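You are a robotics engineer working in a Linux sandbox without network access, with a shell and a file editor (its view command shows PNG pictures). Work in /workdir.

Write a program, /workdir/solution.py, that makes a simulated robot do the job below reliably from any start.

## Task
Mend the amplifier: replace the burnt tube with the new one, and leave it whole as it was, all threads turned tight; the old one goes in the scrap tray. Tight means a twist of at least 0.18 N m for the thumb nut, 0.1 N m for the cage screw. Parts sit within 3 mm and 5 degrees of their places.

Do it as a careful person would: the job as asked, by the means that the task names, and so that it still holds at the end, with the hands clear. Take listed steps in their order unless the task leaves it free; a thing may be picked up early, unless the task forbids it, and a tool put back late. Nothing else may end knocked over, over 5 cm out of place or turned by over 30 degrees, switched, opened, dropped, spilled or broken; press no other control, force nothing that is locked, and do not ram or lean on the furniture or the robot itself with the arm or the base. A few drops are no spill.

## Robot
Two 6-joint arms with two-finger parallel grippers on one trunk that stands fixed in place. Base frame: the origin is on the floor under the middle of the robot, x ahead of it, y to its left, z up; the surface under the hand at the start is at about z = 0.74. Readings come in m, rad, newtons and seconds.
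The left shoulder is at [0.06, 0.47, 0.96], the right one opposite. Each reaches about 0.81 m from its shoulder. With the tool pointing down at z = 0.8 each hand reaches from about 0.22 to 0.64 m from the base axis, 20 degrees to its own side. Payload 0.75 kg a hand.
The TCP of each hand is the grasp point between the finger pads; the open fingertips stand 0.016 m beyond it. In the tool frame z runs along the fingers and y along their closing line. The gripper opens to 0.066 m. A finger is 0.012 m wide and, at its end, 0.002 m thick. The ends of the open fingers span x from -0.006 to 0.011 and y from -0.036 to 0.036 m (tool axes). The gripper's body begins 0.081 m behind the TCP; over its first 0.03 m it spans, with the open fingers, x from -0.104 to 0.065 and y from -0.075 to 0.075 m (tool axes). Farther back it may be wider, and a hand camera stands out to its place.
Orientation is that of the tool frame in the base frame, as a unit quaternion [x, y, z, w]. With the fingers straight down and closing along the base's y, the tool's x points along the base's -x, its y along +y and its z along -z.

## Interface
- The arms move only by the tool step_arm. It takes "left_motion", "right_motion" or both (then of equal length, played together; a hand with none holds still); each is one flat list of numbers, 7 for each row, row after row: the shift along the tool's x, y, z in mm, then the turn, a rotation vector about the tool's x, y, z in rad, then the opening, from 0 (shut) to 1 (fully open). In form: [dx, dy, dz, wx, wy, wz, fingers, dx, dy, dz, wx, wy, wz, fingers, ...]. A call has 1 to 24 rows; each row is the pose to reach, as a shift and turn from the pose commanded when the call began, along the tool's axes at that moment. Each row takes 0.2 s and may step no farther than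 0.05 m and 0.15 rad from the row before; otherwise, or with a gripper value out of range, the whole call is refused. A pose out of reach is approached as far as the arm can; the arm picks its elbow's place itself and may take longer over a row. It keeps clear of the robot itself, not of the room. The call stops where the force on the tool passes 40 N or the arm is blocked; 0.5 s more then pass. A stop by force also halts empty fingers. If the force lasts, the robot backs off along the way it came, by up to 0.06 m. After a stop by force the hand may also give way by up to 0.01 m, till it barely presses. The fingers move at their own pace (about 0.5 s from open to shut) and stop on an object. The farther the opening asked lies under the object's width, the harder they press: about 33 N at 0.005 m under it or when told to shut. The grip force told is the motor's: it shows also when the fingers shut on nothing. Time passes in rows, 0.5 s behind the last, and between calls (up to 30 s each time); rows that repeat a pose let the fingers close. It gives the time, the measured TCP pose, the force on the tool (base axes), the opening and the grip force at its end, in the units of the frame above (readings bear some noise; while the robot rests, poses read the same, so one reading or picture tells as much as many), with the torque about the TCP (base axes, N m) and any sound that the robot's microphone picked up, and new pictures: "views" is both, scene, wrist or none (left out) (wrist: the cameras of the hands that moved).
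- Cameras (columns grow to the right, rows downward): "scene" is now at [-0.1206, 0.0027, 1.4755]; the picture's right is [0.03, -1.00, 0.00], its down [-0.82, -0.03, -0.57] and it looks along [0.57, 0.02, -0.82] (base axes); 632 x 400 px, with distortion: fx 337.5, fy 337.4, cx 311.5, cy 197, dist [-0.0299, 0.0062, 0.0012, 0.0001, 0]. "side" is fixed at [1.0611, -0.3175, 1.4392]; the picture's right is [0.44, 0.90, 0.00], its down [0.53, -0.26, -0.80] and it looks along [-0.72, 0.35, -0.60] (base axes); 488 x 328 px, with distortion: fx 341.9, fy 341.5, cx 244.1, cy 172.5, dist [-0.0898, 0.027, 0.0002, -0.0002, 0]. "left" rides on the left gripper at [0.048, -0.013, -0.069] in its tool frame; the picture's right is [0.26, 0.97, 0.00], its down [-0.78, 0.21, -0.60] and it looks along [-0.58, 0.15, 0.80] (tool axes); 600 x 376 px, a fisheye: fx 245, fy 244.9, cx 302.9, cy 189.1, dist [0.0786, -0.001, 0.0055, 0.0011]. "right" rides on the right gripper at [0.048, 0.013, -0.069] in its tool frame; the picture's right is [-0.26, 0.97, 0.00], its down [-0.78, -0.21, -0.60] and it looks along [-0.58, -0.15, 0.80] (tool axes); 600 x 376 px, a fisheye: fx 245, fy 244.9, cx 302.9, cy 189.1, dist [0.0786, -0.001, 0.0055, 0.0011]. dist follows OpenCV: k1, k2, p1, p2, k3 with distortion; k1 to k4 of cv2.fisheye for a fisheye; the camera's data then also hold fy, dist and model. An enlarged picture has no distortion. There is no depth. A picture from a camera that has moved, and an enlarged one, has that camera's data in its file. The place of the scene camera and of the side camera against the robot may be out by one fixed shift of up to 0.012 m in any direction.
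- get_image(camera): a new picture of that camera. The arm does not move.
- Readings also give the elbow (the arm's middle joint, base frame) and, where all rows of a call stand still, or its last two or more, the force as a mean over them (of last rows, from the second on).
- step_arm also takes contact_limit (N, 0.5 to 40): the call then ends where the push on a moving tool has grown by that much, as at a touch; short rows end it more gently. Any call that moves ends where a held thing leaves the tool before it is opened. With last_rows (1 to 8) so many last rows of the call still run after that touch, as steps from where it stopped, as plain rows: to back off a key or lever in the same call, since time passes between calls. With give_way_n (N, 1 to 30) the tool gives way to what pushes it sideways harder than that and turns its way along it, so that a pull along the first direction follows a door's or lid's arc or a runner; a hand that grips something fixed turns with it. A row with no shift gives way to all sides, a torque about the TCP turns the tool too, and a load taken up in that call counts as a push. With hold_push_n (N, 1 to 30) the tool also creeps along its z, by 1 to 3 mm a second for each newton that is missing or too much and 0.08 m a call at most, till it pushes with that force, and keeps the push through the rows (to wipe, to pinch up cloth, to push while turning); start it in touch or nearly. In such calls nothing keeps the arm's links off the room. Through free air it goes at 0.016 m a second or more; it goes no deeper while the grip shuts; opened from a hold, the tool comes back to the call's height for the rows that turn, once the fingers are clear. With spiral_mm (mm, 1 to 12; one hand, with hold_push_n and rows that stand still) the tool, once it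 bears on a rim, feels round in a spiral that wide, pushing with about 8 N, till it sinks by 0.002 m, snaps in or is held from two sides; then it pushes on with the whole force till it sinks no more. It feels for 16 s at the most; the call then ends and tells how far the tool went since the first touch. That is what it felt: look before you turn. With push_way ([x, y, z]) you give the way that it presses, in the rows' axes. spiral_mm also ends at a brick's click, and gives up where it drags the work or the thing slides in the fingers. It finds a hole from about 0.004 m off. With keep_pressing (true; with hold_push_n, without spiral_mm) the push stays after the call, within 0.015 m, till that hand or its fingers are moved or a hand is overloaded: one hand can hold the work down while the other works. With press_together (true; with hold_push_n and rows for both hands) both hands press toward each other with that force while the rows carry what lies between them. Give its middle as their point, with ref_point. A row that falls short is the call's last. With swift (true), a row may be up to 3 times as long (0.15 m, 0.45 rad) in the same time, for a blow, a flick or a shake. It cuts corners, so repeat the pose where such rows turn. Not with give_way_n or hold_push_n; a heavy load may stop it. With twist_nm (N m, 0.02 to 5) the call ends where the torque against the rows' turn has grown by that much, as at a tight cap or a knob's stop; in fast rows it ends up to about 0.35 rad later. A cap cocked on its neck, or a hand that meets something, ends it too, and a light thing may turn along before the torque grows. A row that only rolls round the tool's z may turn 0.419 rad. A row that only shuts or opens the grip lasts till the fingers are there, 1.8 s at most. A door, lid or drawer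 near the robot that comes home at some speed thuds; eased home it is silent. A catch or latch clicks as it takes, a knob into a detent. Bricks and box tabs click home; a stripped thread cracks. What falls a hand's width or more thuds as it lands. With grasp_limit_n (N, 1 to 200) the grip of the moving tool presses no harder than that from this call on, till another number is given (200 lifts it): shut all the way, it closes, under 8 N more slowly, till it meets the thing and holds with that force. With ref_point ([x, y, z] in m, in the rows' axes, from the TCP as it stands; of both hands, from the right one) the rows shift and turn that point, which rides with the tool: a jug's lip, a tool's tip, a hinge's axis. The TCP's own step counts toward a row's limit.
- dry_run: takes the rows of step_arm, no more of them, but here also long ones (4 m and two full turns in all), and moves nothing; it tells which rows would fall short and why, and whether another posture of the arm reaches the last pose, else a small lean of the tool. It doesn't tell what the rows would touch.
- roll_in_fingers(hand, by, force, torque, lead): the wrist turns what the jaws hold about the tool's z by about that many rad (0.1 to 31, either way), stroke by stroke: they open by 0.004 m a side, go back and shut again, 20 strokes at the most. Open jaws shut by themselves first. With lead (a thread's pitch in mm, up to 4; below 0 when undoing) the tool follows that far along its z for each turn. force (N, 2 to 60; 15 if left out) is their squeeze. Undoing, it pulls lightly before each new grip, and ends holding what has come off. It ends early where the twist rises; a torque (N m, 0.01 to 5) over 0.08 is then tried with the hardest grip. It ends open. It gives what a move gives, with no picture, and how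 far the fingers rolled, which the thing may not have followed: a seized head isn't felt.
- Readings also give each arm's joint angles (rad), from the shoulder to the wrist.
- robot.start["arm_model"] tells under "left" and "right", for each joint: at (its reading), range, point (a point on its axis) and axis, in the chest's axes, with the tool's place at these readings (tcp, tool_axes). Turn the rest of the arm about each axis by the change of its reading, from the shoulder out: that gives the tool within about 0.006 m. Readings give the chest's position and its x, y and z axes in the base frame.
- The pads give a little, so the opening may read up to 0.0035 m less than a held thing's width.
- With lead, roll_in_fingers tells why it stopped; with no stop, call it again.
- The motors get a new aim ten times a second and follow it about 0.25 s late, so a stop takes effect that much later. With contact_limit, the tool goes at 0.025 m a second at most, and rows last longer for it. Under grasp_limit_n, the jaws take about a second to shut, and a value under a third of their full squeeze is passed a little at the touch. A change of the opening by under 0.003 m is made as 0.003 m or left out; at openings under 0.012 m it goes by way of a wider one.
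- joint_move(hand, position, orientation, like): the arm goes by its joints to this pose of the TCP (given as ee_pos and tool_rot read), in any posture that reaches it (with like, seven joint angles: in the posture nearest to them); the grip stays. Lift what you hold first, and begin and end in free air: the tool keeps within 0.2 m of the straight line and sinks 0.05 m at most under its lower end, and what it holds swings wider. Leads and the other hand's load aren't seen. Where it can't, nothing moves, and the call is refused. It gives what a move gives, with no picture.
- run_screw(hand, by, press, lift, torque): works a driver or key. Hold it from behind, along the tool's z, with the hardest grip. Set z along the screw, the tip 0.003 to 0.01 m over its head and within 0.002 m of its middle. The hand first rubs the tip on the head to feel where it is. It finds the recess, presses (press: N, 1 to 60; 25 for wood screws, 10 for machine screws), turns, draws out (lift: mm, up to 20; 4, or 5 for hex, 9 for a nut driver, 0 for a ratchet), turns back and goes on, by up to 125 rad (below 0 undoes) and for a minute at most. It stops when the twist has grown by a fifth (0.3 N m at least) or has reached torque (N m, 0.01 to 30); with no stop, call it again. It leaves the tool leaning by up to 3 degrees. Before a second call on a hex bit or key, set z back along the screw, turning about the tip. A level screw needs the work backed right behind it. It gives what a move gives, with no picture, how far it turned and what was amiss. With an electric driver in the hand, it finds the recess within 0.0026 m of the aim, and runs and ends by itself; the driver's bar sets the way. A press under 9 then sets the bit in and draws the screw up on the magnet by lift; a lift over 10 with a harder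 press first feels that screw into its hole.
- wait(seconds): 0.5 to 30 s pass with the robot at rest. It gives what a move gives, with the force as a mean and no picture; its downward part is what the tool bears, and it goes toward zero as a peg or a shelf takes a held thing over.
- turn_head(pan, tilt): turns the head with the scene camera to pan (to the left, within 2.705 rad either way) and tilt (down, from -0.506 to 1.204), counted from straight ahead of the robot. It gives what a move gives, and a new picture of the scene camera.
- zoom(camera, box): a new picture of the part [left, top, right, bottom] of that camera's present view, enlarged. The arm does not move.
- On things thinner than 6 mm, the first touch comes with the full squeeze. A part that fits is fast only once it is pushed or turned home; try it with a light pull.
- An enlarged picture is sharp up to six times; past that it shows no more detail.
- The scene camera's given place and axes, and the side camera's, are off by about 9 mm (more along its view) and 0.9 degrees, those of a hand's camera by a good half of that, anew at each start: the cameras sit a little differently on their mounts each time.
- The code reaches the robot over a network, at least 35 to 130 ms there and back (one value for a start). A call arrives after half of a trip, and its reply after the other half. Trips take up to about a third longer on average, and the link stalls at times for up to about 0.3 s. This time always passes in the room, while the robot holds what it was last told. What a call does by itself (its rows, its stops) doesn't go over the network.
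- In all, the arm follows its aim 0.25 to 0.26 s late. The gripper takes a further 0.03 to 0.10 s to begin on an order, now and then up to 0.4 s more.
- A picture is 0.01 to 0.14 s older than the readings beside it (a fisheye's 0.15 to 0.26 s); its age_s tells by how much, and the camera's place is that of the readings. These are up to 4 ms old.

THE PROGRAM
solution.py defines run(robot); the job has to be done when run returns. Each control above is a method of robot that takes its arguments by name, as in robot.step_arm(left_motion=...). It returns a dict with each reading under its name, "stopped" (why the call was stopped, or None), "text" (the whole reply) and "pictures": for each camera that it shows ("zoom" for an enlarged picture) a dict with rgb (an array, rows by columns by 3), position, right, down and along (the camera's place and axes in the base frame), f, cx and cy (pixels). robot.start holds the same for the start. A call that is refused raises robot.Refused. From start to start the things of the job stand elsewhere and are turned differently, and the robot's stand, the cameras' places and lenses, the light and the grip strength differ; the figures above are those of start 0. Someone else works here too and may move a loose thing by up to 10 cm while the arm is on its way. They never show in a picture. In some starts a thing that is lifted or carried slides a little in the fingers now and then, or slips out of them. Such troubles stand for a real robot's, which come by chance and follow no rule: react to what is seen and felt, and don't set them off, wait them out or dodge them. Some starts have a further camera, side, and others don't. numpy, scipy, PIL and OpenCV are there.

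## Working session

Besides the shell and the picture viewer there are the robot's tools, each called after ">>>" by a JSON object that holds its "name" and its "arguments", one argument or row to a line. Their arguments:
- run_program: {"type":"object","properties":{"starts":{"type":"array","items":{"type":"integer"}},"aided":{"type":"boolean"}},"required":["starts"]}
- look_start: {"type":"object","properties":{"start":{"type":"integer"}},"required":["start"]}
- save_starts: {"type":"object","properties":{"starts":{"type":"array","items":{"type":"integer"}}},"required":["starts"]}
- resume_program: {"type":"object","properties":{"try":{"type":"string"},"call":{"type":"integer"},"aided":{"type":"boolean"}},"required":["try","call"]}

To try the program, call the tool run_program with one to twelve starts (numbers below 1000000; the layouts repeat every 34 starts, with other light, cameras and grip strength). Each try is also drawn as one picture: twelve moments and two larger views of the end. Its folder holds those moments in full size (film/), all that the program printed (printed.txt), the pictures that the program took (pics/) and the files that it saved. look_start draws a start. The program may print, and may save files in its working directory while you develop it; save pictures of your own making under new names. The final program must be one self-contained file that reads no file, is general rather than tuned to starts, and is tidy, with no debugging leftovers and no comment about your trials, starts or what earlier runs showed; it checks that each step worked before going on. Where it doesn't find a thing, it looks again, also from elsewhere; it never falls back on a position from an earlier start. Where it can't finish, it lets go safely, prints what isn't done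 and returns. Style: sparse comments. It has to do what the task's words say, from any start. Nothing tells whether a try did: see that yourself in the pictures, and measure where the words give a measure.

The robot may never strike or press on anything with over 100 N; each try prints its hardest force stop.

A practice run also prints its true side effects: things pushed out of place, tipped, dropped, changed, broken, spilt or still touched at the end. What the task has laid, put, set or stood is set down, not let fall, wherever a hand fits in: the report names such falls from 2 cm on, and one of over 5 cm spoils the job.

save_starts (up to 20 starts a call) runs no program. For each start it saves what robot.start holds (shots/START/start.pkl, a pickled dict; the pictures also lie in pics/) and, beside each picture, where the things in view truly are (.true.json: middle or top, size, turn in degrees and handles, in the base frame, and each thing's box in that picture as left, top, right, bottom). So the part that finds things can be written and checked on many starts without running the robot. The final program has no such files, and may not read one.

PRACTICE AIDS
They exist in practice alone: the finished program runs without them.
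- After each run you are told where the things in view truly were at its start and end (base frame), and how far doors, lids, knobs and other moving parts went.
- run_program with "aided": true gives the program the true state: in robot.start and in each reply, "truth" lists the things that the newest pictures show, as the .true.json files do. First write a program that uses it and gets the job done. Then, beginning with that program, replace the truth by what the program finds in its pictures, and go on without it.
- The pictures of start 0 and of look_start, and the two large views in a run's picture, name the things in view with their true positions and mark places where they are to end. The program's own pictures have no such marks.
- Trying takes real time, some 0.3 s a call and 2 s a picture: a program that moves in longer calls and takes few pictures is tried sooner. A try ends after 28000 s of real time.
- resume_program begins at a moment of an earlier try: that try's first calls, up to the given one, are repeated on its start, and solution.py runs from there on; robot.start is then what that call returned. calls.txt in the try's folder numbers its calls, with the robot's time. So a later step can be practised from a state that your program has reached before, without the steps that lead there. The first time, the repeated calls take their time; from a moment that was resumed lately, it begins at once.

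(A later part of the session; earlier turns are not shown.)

```bash
cd /workdir; cat src/b_arm.py
```

```text
# ---------------------------------------------------------------- arms

JOINTS = [0, 1, 3, 4, 5, 6]
BAND = np.array([2.2, 15.5, 6.5, 2.0, 3.0, 2.5]) * MM       # half the dead band of each joint, rad
STIFFNESS = np.array([52.0, 125.0, 220.0, 20.0, 55.0, 10.0])  # N m per rad


class Chain:
    """Kinematics of one arm."""

    def __init__(self, start, side):
        model = start['arm_model'][side]
        chest = frame(np.array(start['chest axes']).T, start['chest position'])
        self.zero = np.array(model['at'])[JOINTS]
        self.points = apply(chest, np.array(model['point'])[JOINTS])
        self.axes = unit(np.array(model['axis'])[JOINTS] @ chest[:3, :3].T)
        self.tool = chest @ frame(square_up(np.array(model['tool_axes']).T), model['tcp'])
        self.low, self.high = np.array(model['range'])[JOINTS].T
        upper, fore = self.points[2] - self.points[1], self.points[4] - self.points[2]
        self.straight = self.zero[2] - swing(upper, fore) @ self.axes[2]
        self.spin = np.sign(self.axes[5] @ self.tool[:3, 2])

    def links(self, q):
        M, points, axes = np.eye(4), [], []
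        for point, axis, turn in zip(self.points, self.axes, q - self.zero):
            points.append(apply(M, point))
            axes.append(M[:3, :3] @ axis)
            M = M @ about(point, axis * turn)
        return M @ self.tool, np.array(points), np.array(axes)

    def forward(self, q):
        return self.links(q)[0]

    def jacobian(self, q):
        M, points, axes = self.links(q)
        return M, np.vstack([np.cross(axes, M[:3, 3] - points).T, axes.T])

    def solve(self, pose, q):
        q = np.array(q, float)
        for _ in range(40):
            M, J = self.jacobian(q)
            error = gap(M, pose)
            if np.abs(error).max() < 1e-6:
                return q
            step = np.linalg.solve(J.T @ J + 1e-6 * np.eye(6), J.T @ error)
            q += step / max(1, np.abs(step).max() / 0.3)
            q[2] = max(q[2], self.straight + 0.02)
        return None

    def guess(self, pose):
        """Joints for a pose, elbow up and wrist bent down; None if out of reach."""
        _, points, _ = self.links(self.zero)
        wrist = apply(pose, apply(inv(self.tool), points[4]))
        q = np.array([self.zero[0], 0.3, 1.2, 0.0, 1.4, 0.0])
        q[0] += wrap(heading(wrist - points[1]) - heading(points[4] - points[1])) * self.axes[0, 2]
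        M = self.forward(q)
        tilt = rot(swing(M[:3, 2], pose[:3, 2])) @ M[:3, :3]
        q[5] = rotvec(pose[:3, :3] @ tilt.T) @ pose[:3, 2] * self.spin
        q = self.solve(pose, q)
        if q is not None:
            q[5] = wrap(q[5])
        return q

    def margin(self, q):
        if q is None:
            return -1.0
        return min((q - self.low).min(), (self.high - q).min(), q[2] - self.straight - 0.12, q[4] - 0.2)


class Arm:
    """One arm. Joint values are those that are read; poses are true ones."""

    def __init__(self, cell, side):
        self.cell, self.side = cell, side
        self.sign = 1 if side == 'left' else -1
        self.chain = Chain(cell.robot.start, side)
        self.errors = np.zeros(12)
        self.grip = 1.0
        self.load = np.zeros(3)
        self.read(cell.robot.start)
        self.aim, self.adrift = self.q.copy(), True
        self.lens = View(cell.robot.start['pictures'][side])
        self.eye = inv(self.chain.tool) @ self.lens.told

    def read(self, reply):
        get = lambda name: np.array(reply[f'{self.side}_{name}'], float)
        q = get('joint angles')[JOINTS]
        M, J = self.chain.jacobian(q)
        told = frame(Rotation.from_quat(get('tool_rot')).as_matrix(), get('ee_pos'))
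        weight = np.array([1 / 0.0001] * 3 + [1 / 0.0007] * 3)
        A = np.vstack([J * weight[:, None], np.eye(6) / 0.0008])
        self.q = q + np.linalg.lstsq(A, np.r_[gap(M, told) * weight, np.zeros(6)], rcond=None)[0]
        self.width, self.squeeze = float(get('gripper_width')), float(get('grip_force'))
        self.force, self.moment = get('ft_force'), get('moment')

    def pose_at(self, q):
        return self.chain.forward(q + self.errors[:6])

    @property
    def pose(self):
        return self.pose_at(self.q)

    @property
    def mount(self):
        return self.eye @ frame(rot(self.errors[9:]), self.errors[6:9])

    def camera_pose(self, view):
        correction = self.pose_at(view.joints) @ inv(self.chain.forward(view.joints))
        return correction @ view.told @ frame(rot(self.errors[9:]), self.errors[6:9])

    def joints_for(self, pose, near=None):
        q = self.chain.guess(pose) if near is None else self.chain.solve(pose, near + self.errors[:6])
        return None if q is None else q - self.errors[:6]

    def reaches(self, pose, margin=0.1):
        return self.chain.margin(self.joints_for(pose)) > margin

    def leaned(self, pose, margin=0.16):
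        """The pose, leaning about its fingertips as little as brings it into reach."""
        tips = apply(pose, TIPS)
        away = np.cross(-Z, unit((tips - self.chain.points[1]) * [1, 1, 0]))

        def works(lean):
            q = self.joints_for(about(tips, away * lean) @ pose)
            return q is not None and q[2] - self.chain.straight > 0.12 + margin

        low, high = 0.0, 0.0 if works(0) else 1.0
        while high - low > 0.003:
            low, high = (low, (low + high) / 2) if works((low + high) / 2) else ((low + high) / 2, high)
        return about(tips, away * high) @ pose

    def raised(self, pose, height):
        return self.leaned(moved(pose, Z * height), 0.1)

    def over(self, tips, roll):
        """An upright hand with its fingertips at a point and its last joint at roll."""
        return self.rolled(self.leaned(frame(DOWN, tips + TIPS)), roll)

    def rolled(self, pose, roll):
        """The pose turned about its z so that the last joint stands at roll."""
        q = self.joints_for(pose)
        if q is None:
            raise Trouble(f'the {self.side} hand cannot reach {pose[:3, 3].round(3)}')
        return self.pose_at(np.r_[q[:5], roll])

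    def roll(self, to, step=0.41, **options):
        turns = np.linspace(self.aim[5], to, int(np.ceil(abs(to - self.aim[5]) / step + 1e-9)) + 1)[1:]
        return self.cell.play({self: [np.r_[self.aim[:5], t] for t in turns]}, **options)

    def rows(self, aims, grips):
        back, out = inv(self.chain.forward(self.aim)), []
        for q, grip in zip(aims, np.broadcast_to(grips, len(aims))):
            M = back @ self.chain.forward(q)
            out += [*(M[:3, 3] / MM), *rotvec(M[:3, :3]), grip]
        return [float(v) for v in out]

    def sag(self, q, load=None, point=(0, 0, 0)):
        """How far the aim lies off the joints at rest while the tool exerts a force."""
        M, points, axes = self.chain.links(q + self.errors[:6])
        hand = (points[4] + M[:3, 3]) / 2
        lever = lambda j, at: np.cross(at - points[j], -Z) @ axes[j]
        sag = -np.array([0, 0.033 * (lever(1, points[2]) + lever(1, hand)), 0.02 * lever(2, hand),
                         0.06 * lever(3, hand), 0.03 * lever(4, hand), 0])
        load = self.load if load is None else self.load + load
        return sag + np.cross(axes, apply(M, point) - points) @ load / STIFFNESS

    def led(self, path, load=None):
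        """Aims that lead the joints along a path through their friction."""
        aims, last, lead = [], self.q, np.clip(self.aim - self.q - self.sag(self.q), -BAND, BAND)
        for q in path:
            lead = np.clip(lead + 4 * (q - last), -BAND, BAND)
            aims.append(q + self.sag(q, load) + lead)
            last = q
        return aims

    def correction(self, pose, point, sinking):
        """The joint move toward a pose; the sticky shoulder stays out of small ones."""
        q = self.q.copy()
        free = np.ones(6, bool)
        for attempt in range(4):
            M, J = self.chain.jacobian(q + self.errors[:6])
            J[:3] += np.cross(J[3:].T, M[:3, :3] @ point).T
            error = gap(M @ shift(*point), pose @ shift(*point))
            weight = np.array([1, 1, 1, 0.03, 0.03, 0.03])
            A = np.vstack([J[:, free] * weight[:, None], 0.004 * np.eye(free.sum())])
            q[free] += np.linalg.lstsq(A, np.r_[error * weight, np.zeros(free.sum())], rcond=None)[0]
            drop = (self.q[1] - q[1]) * np.sign(J[2, 1])
            if attempt == 1 and -0.012 < drop < (0.0 if sinking else 0.012):
                q[1], free[1] = self.q[1], False
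        return q - self.q

    def toward(self, pose, point=TIPS, sinking=False):
        """The aims for one closed-loop step that takes a point of the tool to its place in a pose."""
        move, sag = self.correction(pose, point, sinking), self.sag(self.q)
        lead = self.aim - self.q - sag
        way = np.sign(move) * (np.abs(move) > [0.0002, 0.001, 0.0003, 0.0004, 0.0004, 0.002])
        slack = np.array([9, 0.8 if sinking else 0.4, 0.7, 9, 9, 9]) * BAND
        lead = np.where(way == 0, np.clip(lead, -slack, slack), way * np.maximum(way * lead, (0.8 if sinking else 0.6) * BAND))
        return self.between(self.aim, self.q + sag + lead + move * (way != 0), 0.012, 0.06)

    def steer(self, pose, point=TIPS, sinking=False):
        self.cell.drive({self: self.toward(pose, point, sinking)})

    def settle(self, pose, within=0.4 * MM, point=TIPS, tries=8):
        for _ in range(tries):
            error = gap(self.pose @ shift(*point), pose @ shift(*point))
            if norm(error[:3]) < within and norm(error[3:]) < 0.02:
                return
            self.steer(pose, point)

    def height(self, point=TIPS):
        return apply(self.pose, point)[2]

    def sink(self, pose, point=TIPS, step=2.5 * MM, patience=6 * MM):
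        """Feel straight down to a pose; gives how far above it the hand was stopped."""
        goal, lost = apply(pose, point)[2], 0.0
        for _ in range(40):
            left = self.height(point) - goal
            if left < 0.6 * MM or lost > patience:
                break
            asked = min(step, left)
            self.steer(moved(pose, Z * (left - asked)), point, sinking=True)
            gain = left + goal - self.height(point)
            lost = lost + asked - gain if gain < 0.4 * asked else 0.0
        return self.height(point) - goal

    def bear(self, force, point=TIPS):
        """The aim at which the hand stays where it is and pushes down with a force (up, below zero)."""
        way = -np.sign(self.chain.jacobian(self.q)[1][2]) * [0, 1, 1, 0, 0, 0]
        return self.q + self.sag(self.q, -Z * force, point) + way * BAND * np.clip(force / 2, -1, 1)

    def push(self, force, point=TIPS, hold=0):
        self.cell.drive({self: self.between(self.aim, self.bear(force, point), 0.008, 0.04)}, hold=hold)

    def route(self, *poses, step=0.03, turn=0.12):
        path, last = [], self.q
        for pose in poses:
            q = self.joints_for(pose)
            if self.chain.margin(q) < 0:
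                raise Trouble(f'the {self.side} hand cannot reach {pose[:3, 3].round(3)}')
            path += self.between(last, q, step, turn)
            last = q
        path = self.led(path)
        return self.between(self.aim, path[0], 0.035, 0.13) + path[1:]

    def go(self, *poses, step=0.03, hold=0):
        self.cell.drive({self: self.route(*poses, step=step)}, hold=hold)

    def travel(self, pose, over, step=0.03, hold=0):
        """Up, across with the fingertips no lower than over, and down."""
        stops = [self.raised(M, over - apply(M, TIPS)[2]) for M in (self.pose, pose) if apply(M, TIPS)[2] < over - 0.003]
        if self.adrift:
            if self.height() < over - 0.003:
                self.go(stops.pop(0), step=step)
            self.cell.anchor(self, self.q + self.sag(self.q))
        self.go(*stops, pose, step=step, hold=hold)

    def set_grip(self, width, hold=0, **options):
        self.grip = float(np.clip(width / OPEN, 0, 1))
        return self.cell.play({self: [self.aim]}, hold=hold, **options)

    def holds(self, width):
        """Whether the fingers are shut on something of about that width."""
        return self.squeeze > 5 and width - 4 * MM < self.width < width + 2 * MM

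    def between(self, a, b, step=0.03, turn=0.12):
        """Joint values along the straight line from joints a to joints b."""
        A, B = self.chain.forward(a), self.chain.forward(b)
        count = max(norm(B[:3, 3] - A[:3, 3]) / step, np.abs(b - a).max() / turn, 1)
        while True:
            path, last = [], A
            for t in np.linspace(0, 1, int(np.ceil(count)) + 1)[1:]:
                q = a + (b - a) * t
                line = frame(self.chain.forward(q)[:3, :3], A[:3, 3] + (B[:3, 3] - A[:3, 3]) * t)
                exact = self.chain.solve(line, q)
                path.append(exact if self.chain.margin(exact) > 0 else q)
            poses = [A] + [self.chain.forward(q) for q in path]
            steps = np.array([gap(P, Q) for P, Q in zip(poses, poses[1:])])
            if norm(steps[:, :3]).max() < 0.04 and norm(steps[:, 3:]).max() < 0.135:
                return path
            count *= 1.25


class Cell:
    """The robot: both arms and the head camera."""

    def __init__(self, robot):
        self.robot, self.reply, self.cut = robot, robot.start, None
        self.arms = self.left, self.right = Arm(self, 'left'), Arm(self, 'right')

    def call(self, name, **arguments):
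        reply = getattr(self.robot, name)(**arguments)
        if 'left_ee_pos' in reply:
            self.reply = reply
            for arm in self.arms:
                arm.read(reply)
        return reply

    def play(self, paths, hold=0, **options):
        """Send joint aims to one or both arms."""
        length = max(len(p) for p in paths.values()) + hold
        paths = {arm: list(p) + [p[-1]] * (length - len(p)) for arm, p in paths.items()}
        for i in range(0, length, 24):
            rows = {f'{arm.side}_motion': arm.rows(p[i:i + 24], arm.grip) for arm, p in paths.items()}
            reply = self.call('step_arm', **rows, **options)
            self.cut = reply['stopped'] or ('out of reach' if 'out of reach' in reply['text'] else None)
            for arm, p in paths.items():
                arm.aim = arm.q.copy() if self.cut else p[i:i + 24][-1].copy()
                arm.adrift |= bool(self.cut)
            if self.cut:
                break
        return reply

    def drive(self, paths, hold=0):
        """Play aims that have to be followed to their end."""
        self.play(paths, hold)
        if self.cut:
            raise (Lost if 'left the tool' in self.cut else Trouble)(self.cut.split(';')[0])

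    def anchor(self, arm, q):
        """Give the arm an absolute aim, so that the aim is known again."""
        M = arm.chain.forward(q)
        self.call('joint_move', hand=arm.side, position=M[:3, 3].tolist(),
                  orientation=Rotation.from_matrix(M[:3, :3]).as_quat().tolist(), like=np.insert(q, 2, 0).tolist())
        arm.aim, arm.adrift = q.copy(), False

    def look(self, arm):
        return View(self.call('get_image', camera=arm.side)['pictures'][arm.side], arm)

    def zoom(self, arm, points, radius=0.0):
        """An enlarged picture that holds balls of a radius round the points."""
        lens = arm.lens
        eye = arm.pose @ arm.mount
        points = np.atleast_2d(points)[:, None] + radius * np.vstack([eye[:3, :2].T, -eye[:3, :2].T])
        uv = lens.lens(apply(inv(eye), points.reshape(-1, 3)))
        low, high = np.clip(uv.min(0), 0, lens.size - 30), np.clip(uv.max(0), 30, lens.size)
        high = np.maximum(high, low + 30)
        reply = self.call('zoom', camera=arm.side, box=[int(v) for v in (*low, *high)])
        return View(reply['pictures']['zoom'], arm)
```

```bash
cd /workdir; cat src/d_fit.py src/d_parts.py src/e_find.py
```

```text
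# ---------------------------------------------------------------- fitting outlines to pictures

# Colour of the inner side of an edge against its outer side; ANY takes every edge.
ANY, LIGHT, DARK = np.zeros(3), np.ones(3) / 3, -np.ones(3) / 3
RED, YELLOW = np.array([1.0, -0.7, -0.3]), np.array([0.3, 0.7, -1.0])


def marks(points, along, outward, tone):
    """Rows of point (given in mm), direction, outward side and tone."""
    return np.hstack(np.broadcast_arrays(np.asarray(points) * MM, along, outward, tone))


def ring(radius, z, tone=ANY, centre=(0, 0), facing=None, count=36):
    """A circle about z; with facing, only the half toward that direction."""
    angles = np.arange(count) * 2 * np.pi / count
    out = np.c_[np.cos(angles), np.sin(angles), np.zeros(count)]
    if facing is not None:
        out = out[out @ unit(facing * [1, 1, 0]) > 0.15]
    return marks(out * radius + [*centre, z], np.cross(Z, out), out, tone)


def edge(a, b, outward=Z, tone=ANY, count=10):
    return marks(np.linspace(a, b, count), unit(np.subtract(b, a)), outward, tone)


def oblong(length, width, z, tone=ANY, centre=(0, 0), count=14):
    corner = lambda i, j: np.array([centre[0] + i * length / 2, centre[1] + j * width / 2, z])
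    short = max(3, int(count * width / length))
    return np.vstack([edge(corner(-0.94, s), corner(0.94, s), s * Y, tone, count) for s in (1, -1)]
                     + [edge(corner(s, -0.85), corner(s, 0.85), s * X, tone, short) for s in (1, -1)])


def walls(radius, low, high, eye, tone=ANY, count=8):
    """The two outlines of a cylinder about z."""
    half = np.arccos(min(0.99, radius * MM / norm(eye[:2])))
    sides = [level(heading(eye) + s * half) for s in (1, -1)]
    return np.vstack([edge(out * radius + Z * low, out * radius + Z * high, out, tone, count) for out in sides])


def dome(radius, z, eye, tone=ANY, count=28):
    """The outline of the upper half of a ball."""
    sight = eye / MM - Z * z
    near = radius / norm(sight)
    rim = ring(1 / MM, 0, count=count)[:, :3] @ rot(swing(Z, sight)).T
    out = rim * np.sqrt(1 - near ** 2) + unit(sight) * near
    return marks(out * radius + Z * z, np.cross(unit(sight), rim), rim, tone)[out[:, 2] > -0.05]


def slopes(view, blur):
    """Steps of log colour along columns and rows."""
    blur = 2 ** (np.round(2 * np.log2(max(blur, 1.0))) / 2)
    if blur not in view.cache:
        shrink = max(1, int(blur / 2))
        image = np.log(view.rgb.astype(np.float32) + 14)
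        height, width = np.array(image.shape[:2]) // shrink
        image = cv2.resize(image[:height * shrink, :width * shrink], (width, height), interpolation=cv2.INTER_AREA)
        image = cv2.GaussianBlur(image, None, blur / shrink) * np.float32(2.5 * blur / shrink / 8)
        view.cache = {blur: (shrink, cv2.Sobel(image, -1, 1, 0), cv2.Sobel(image, -1, 0, 1))}
    return view.cache[blur]


def profiles(shape, pose, view, blur, offsets):
    """Edge strength across each mark of a shape, and how far a twist of the pose moves the mark."""
    eye = apply(inv(pose), view.eye)
    rows = shape(eye)
    points, tone = rows[:, :3], rows[:, 9:]
    see = lambda p: view.project(apply(pose, p))
    uv = see(points)
    along = unit(see(points + 1e-5 * rows[:, 3:6]) - uv)
    across = along[:, ::-1] * [1, -1]
    across *= np.where(((see(points + 1e-5 * rows[:, 6:9]) - uv) * across).sum(1) < 0, -1, 1)[:, None]
    scale = view.focal[0] / norm(points - eye)
    J = np.stack([((see(points + 1e-5 * e) - uv) * across).sum(1) for e in np.eye(3)], 1) / 1e-5 / scale[:, None]
    J = np.c_[J, np.cross(points, J)]
    spots = uv[:, None] + across[:, None] * (scale[:, None] * offsets)[..., None]
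    shrink, *images = slopes(view, blur * np.median(scale))
    gx, gy = (view.sample(image, (spots + 0.5) / shrink - 0.5) for image in images)
    normal, skew = (gx * d[:, :1, None] + gy * d[:, 1:, None] for d in (-across, along))
    toned = np.einsum('nkc,nc->nk', normal, tone) - np.abs(np.einsum('nkc,nc->nk', skew, tone))
    strength = np.where(tone.any(1)[:, None], toned, (norm(normal) - norm(skew)) / 1.7).clip(0)
    shown = view.inside(uv) & ~view.hides(apply(pose, points))
    return (strength / (strength + 0.12) * view.inside(spots))[shown], J[shown]


def fit(shape, pose, views, shifts, turns=(0, 0, 0), grain=0.2):
    """The pose near a guess at which a shape lies on the pictures' edges, and how well it does (0 to 1).

    The search goes as far as shifts (mm) and turns (degrees) along the shape's own axes.
    """
    limits = np.r_[np.multiply(shifts, MM), np.radians(turns)]
    size = norm(shape(apply(inv(pose), views[0].eye))[:, :3]).max()
    levers = np.array([1, 1, 1, size, size, size])
    random, total, spread = np.random.default_rng(0), np.zeros(6), limits.copy()
    blur = max((spread * levers).max() / 10, grain * MM)
    for last in range(20):
        step = blur / 2
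        count = int(min(norm(spread * levers) / step, 40)) + 2
        found = [profiles(shape, pose, v, blur, np.arange(-count, count + 1) * step) for v in views]
        strength, J = (np.concatenate(part) for part in zip(*found))
        if len(J) < 12:
            return pose, 0.0
        table, base = strength.ravel().astype(np.float32), np.arange(len(J)) * (2 * count + 1)

        def merit(twists):
            at = np.clip(twists @ J.T / step + count, 0, 2 * count - 1e-3).astype(np.float32)
            index = at.astype(int)
            part = at - index
            return (table[base + index] * (1 - part) + table[base + index + 1] * part).mean(1)

        twists = np.vstack([np.zeros(6), random.uniform(-1, 1, (250 * np.count_nonzero(limits), 6)) * spread])
        for noise in (0.3, 0.2, 0.12, 0.07, 0.04, 0.02):
            cost = 0.015 * (((total + twists) / (limits + 1e-12)) ** 2).sum(1) - merit(twists)
            best = twists[np.argsort(cost)[:20]]
            twists = np.vstack([best, np.repeat(best, 15, 0) + noise * spread * random.normal(size=(300, 6))])
        pose, total = pose @ frame(rot(best[0, 3:]), best[0, :3]), total + best[0]
        if blur <= grain * MM and last:
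            return pose, float(merit(best[:1])[0])
        spread = np.minimum(limits, 4 * blur / levers)
        blur = max(blur / 2, grain * MM)


# ---------------------------------------------------------------- the parts

TABLE = 0.74
STRAP = 0.92
SCREW_SPAN = 0.108

# Places in the amplifier's axes: the origin is on the cage's strap, x runs to the right and y to the back.
POSTS = [shift(side * SCREW_SPAN, 0, 0) for side in (-1, 1)]
STUD = shift(-0.024, 0, -0.035)
SOCKETS = [shift(x, 0, -0.108) for x in (-0.06, 0.012)]
CAGE_HEIGHT, BAR_HEIGHT = 0.124, 0.012


def screw_shape(eye):
    """A screw's head, with its underside at z = 0."""
    return np.vstack([ring(4.1, 4.0), ring(5.5, 2.6, LIGHT, facing=eye)])


def cage_shape(eye):
    """The top of the cage, with the strap at z = 0."""
    return np.vstack([edge((side * 45, s * 12, 0), (side * 124, s * 12, 0), count=18) for s in (1, -1) for side in (1, -1)]
                     + [oblong(252, 100, -2, count=30), oblong(77, 13, 29, count=12)]
                     + [ring(4.6, 3.5, LIGHT, (side * 108, 0), count=16) for side in (1, -1)])


def nut_shape(eye):
    """The thumb nut, with its underside at z = 0."""
    return np.vstack([ring(13.3, 16, count=48), ring(3.3, 16, count=20)])


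def bar_shape(eye):
    """The retainer bar, with its top at z = 0."""
    return np.vstack([oblong(106, 36, 0, RED, count=22), ring(11, 0, -RED, (36, 0)), ring(11, 0, -RED, (-36, 0))])


def socket_shape(eye):
    holes = [ring(1.65, 0, DARK, 8.7 * level((k + 0.5) * np.pi / 4)[:2], count=8) for k in range(8)]
    return np.vstack([ring(18, 0), *holes])


def tube_shape(eye):
    """A tube along z, with the underside of its base at z = 0."""
    return np.vstack([walls(16.5, 1, 17, eye, DARK, 12), walls(13, 22, 59, eye), dome(13, 61, eye),
                      ring(16.5, 0, facing=None if eye[2] < 0 else eye), ring(16.5, 18, facing=eye)])


def amp_boxes(amp):
    return [box(amp, (280, 190, 56), (0, 36, -152)), box(amp, (250, 72, 80), (0, 90, -84)),
            box(amp, (10, 10, 104), (-24, 0, -72)), box(amp, (34, 34, 84), (66, 0, -82)),
            *[box(amp @ post, (14, 14, 122), (0, 0, -63)) for post in POSTS]]


def cage_boxes(cage):
    return [box(cage, (252, 102, 128), (0, 0, -60)), box(cage, (78, 14, 30), (0, 0, 15))]


# ---------------------------------------------------------------- maps of level planes

class Plan:
    """A square grid over a part of the table; rows run along x."""

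    def __init__(self, xs, ys, pitch):
        self.origin, self.pitch = np.array([xs[0], ys[0]]), pitch
        self.xy = np.stack(np.meshgrid(np.arange(*xs, pitch), np.arange(*ys, pitch), indexing='ij'), -1)

    def points(self, z):
        return np.dstack([self.xy, np.full(self.xy.shape[:2], z)])

    def paint(self, view, z, farthest=0.6):
        """The log colours that a view gives the plane at a height; NaN where it shows nothing."""
        points = self.points(z)
        uv, way = view.project(points), view.eye - points
        shown = view.inside(uv, 4) & (norm(way) < farthest) & (unit(way)[..., 2] > 0.45) & (view.sample(view.fingers, uv) == 0)
        colours = np.log(view.sample(view.rgb, uv).astype(np.float32) + 14)
        return np.where(shown[..., None], colours, np.float32('nan'))

    def at(self, image, points):
        index = (np.asarray(points)[..., :2] - self.origin) / self.pitch
        return ndimage.map_coordinates(image, np.moveaxis(index, -1, 0), order=1, mode='nearest')


def middle(stack, share=0.5):
    """A quantile over the first axis that leaves out NaN."""
    count = np.isfinite(stack).sum(0)
    return np.take_along_axis(np.sort(stack, 0), (share * np.maximum(count - 1, 0) + 0.5).astype(int)[None], 0)[0]


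def find_cage(views, height, xs=(0.1, 0.72), ys=(-0.4, 0.62)):
    """The cage, by two light screw heads on a dark strap at a height; its y points away from the robot."""
    plan = Plan(xs, ys, 0.002)
    round_it = [(np.round(4.2 * np.cos(a)).astype(int), np.round(4.2 * np.sin(a)).astype(int)) for a in np.arange(8) * np.pi / 4]
    greys = np.stack([plan.paint(view, height + 0.003, 0.45).mean(-1) for view in views])
    dots = [cv2.blur(g, (3, 3)) - np.max([np.roll(g, step, (0, 1)) for step in round_it], 0) for g in np.nan_to_num(greys, nan=9.0)]
    dots = np.where(np.isfinite(greys), np.clip(dots, 0, 0.3), np.nan)
    dot = np.nansum(dots, 0) / (np.isfinite(dots).sum(0) + 2)
    grey = np.nan_to_num(middle(greys), nan=5.0)
    peaks = np.argwhere(dot == ndimage.maximum_filter(dot, 9))
    peaks = peaks[np.argsort(-dot[tuple(peaks.T)])[:40]]
    best, pose = 0.0, None
    for i, a in enumerate(peaks):
        for b in peaks[:i]:
            A, B = plan.xy[tuple(a)], plan.xy[tuple(b)]
            strap = plan.at(grey, A + np.r_[0.07:0.25:0.02, 0.75:0.94:0.02][:, None] * (B - A))
            score = np.sqrt(dot[tuple(a)] * dot[tuple(b)]) / (1 + (strap.std() / 0.15) ** 2)
            if abs(norm(B - A) - 2 * SCREW_SPAN) < 0.007 and strap.mean() < np.median(grey) - 0.2 and score > best:
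                best, pose = score, flat_pose(*(A + B) / 2, height, heading(B - A))
    if pose is not None and pose[:2, 1] @ pose[:2, 3] < 0:
        pose = pose @ frame(rot(Z * np.pi))
    return pose, best


def table_map(plan, views, z, amp):
    """Brightness, redness and yellowness of a level plane, each against the bare table round the amplifier."""
    u, v, _ = np.moveaxis(apply(inv(amp), plan.points(z)), -1, 0)
    out = np.maximum(np.abs(u) - 0.14, np.abs(v - 0.036) - 0.095)
    band = (out > 0.02) & (out < 0.25) & (v < 0.13) & (plan.xy[..., 0] > 0.2)
    mix = np.array([[1 / 3, 1, 0], [1 / 3, -1, 1], [1 / 3, 0, -1]], np.float32)
    maps = np.stack([plan.paint(view, z) @ mix for view in views])
    tint = np.nanmedian(maps[:, band, 1:], (0, 1))
    bare = [band & (norm(m[..., 1:] - tint) < 0.06) for m in maps]
    maps = [m - (np.median(m[b], 0) if b.sum() > 200 else np.nan) for m, b in zip(maps, bare)]
    return np.moveaxis(middle(np.stack(maps)), -1, 0)


def best_oblong(plan, inner, length, width, z, outer=None):
    """Where an oblong (mm) covers most of one map while a band round it covers most of another."""
    reach = int((np.hypot(length, width) / 2 + 14) * MM / plan.pitch)
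    grid = np.stack(np.mgrid[-reach:reach + 1, -reach:reach + 1], -1) * plan.pitch / MM
    best, pose = -1.0, None
    for yaw in np.arange(0, np.pi, np.pi / 36):
        out = np.max(np.abs(grid @ rot(Z * yaw)[:2, :2]) - [length / 2, width / 2], -1)
        parts = [(inner, out <= 0)] + ([] if outer is None else [(outer, (out > 4) & (out < 14))])
        score = np.prod([cv2.filter2D(image.astype(np.float32), -1, part / part.sum(), borderType=cv2.BORDER_CONSTANT)
                         for image, part in parts], 0)
        if score.max() > best:
            best, pose = score.max(), flat_pose(*plan.xy[np.unravel_index(score.argmax(), score.shape)], z, yaw)
    return pose, best


def sight(shape, pose, views, reach, top, grain=0.2):
    """Where a round part is: it is fitted in each view alone, and the rays through its top are crossed."""
    for within in (reach, 1.5):
        fits = [fit(shape, pose, [view], (within, within, 0), grain=grain) for view in views]
        merit = min(merit for _, merit in fits)
        eyes = np.array([view.eye for view in views])
        rays = unit(np.array([apply(M, Z * top * MM) for M, _ in fits]) - eyes)
        point = meet(eyes, rays)
        pose = moved(pose, point - apply(pose, Z * top * MM))
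    return pose, merit * (norm(np.cross(point - eyes, rays)).max() < 2 * MM)
```

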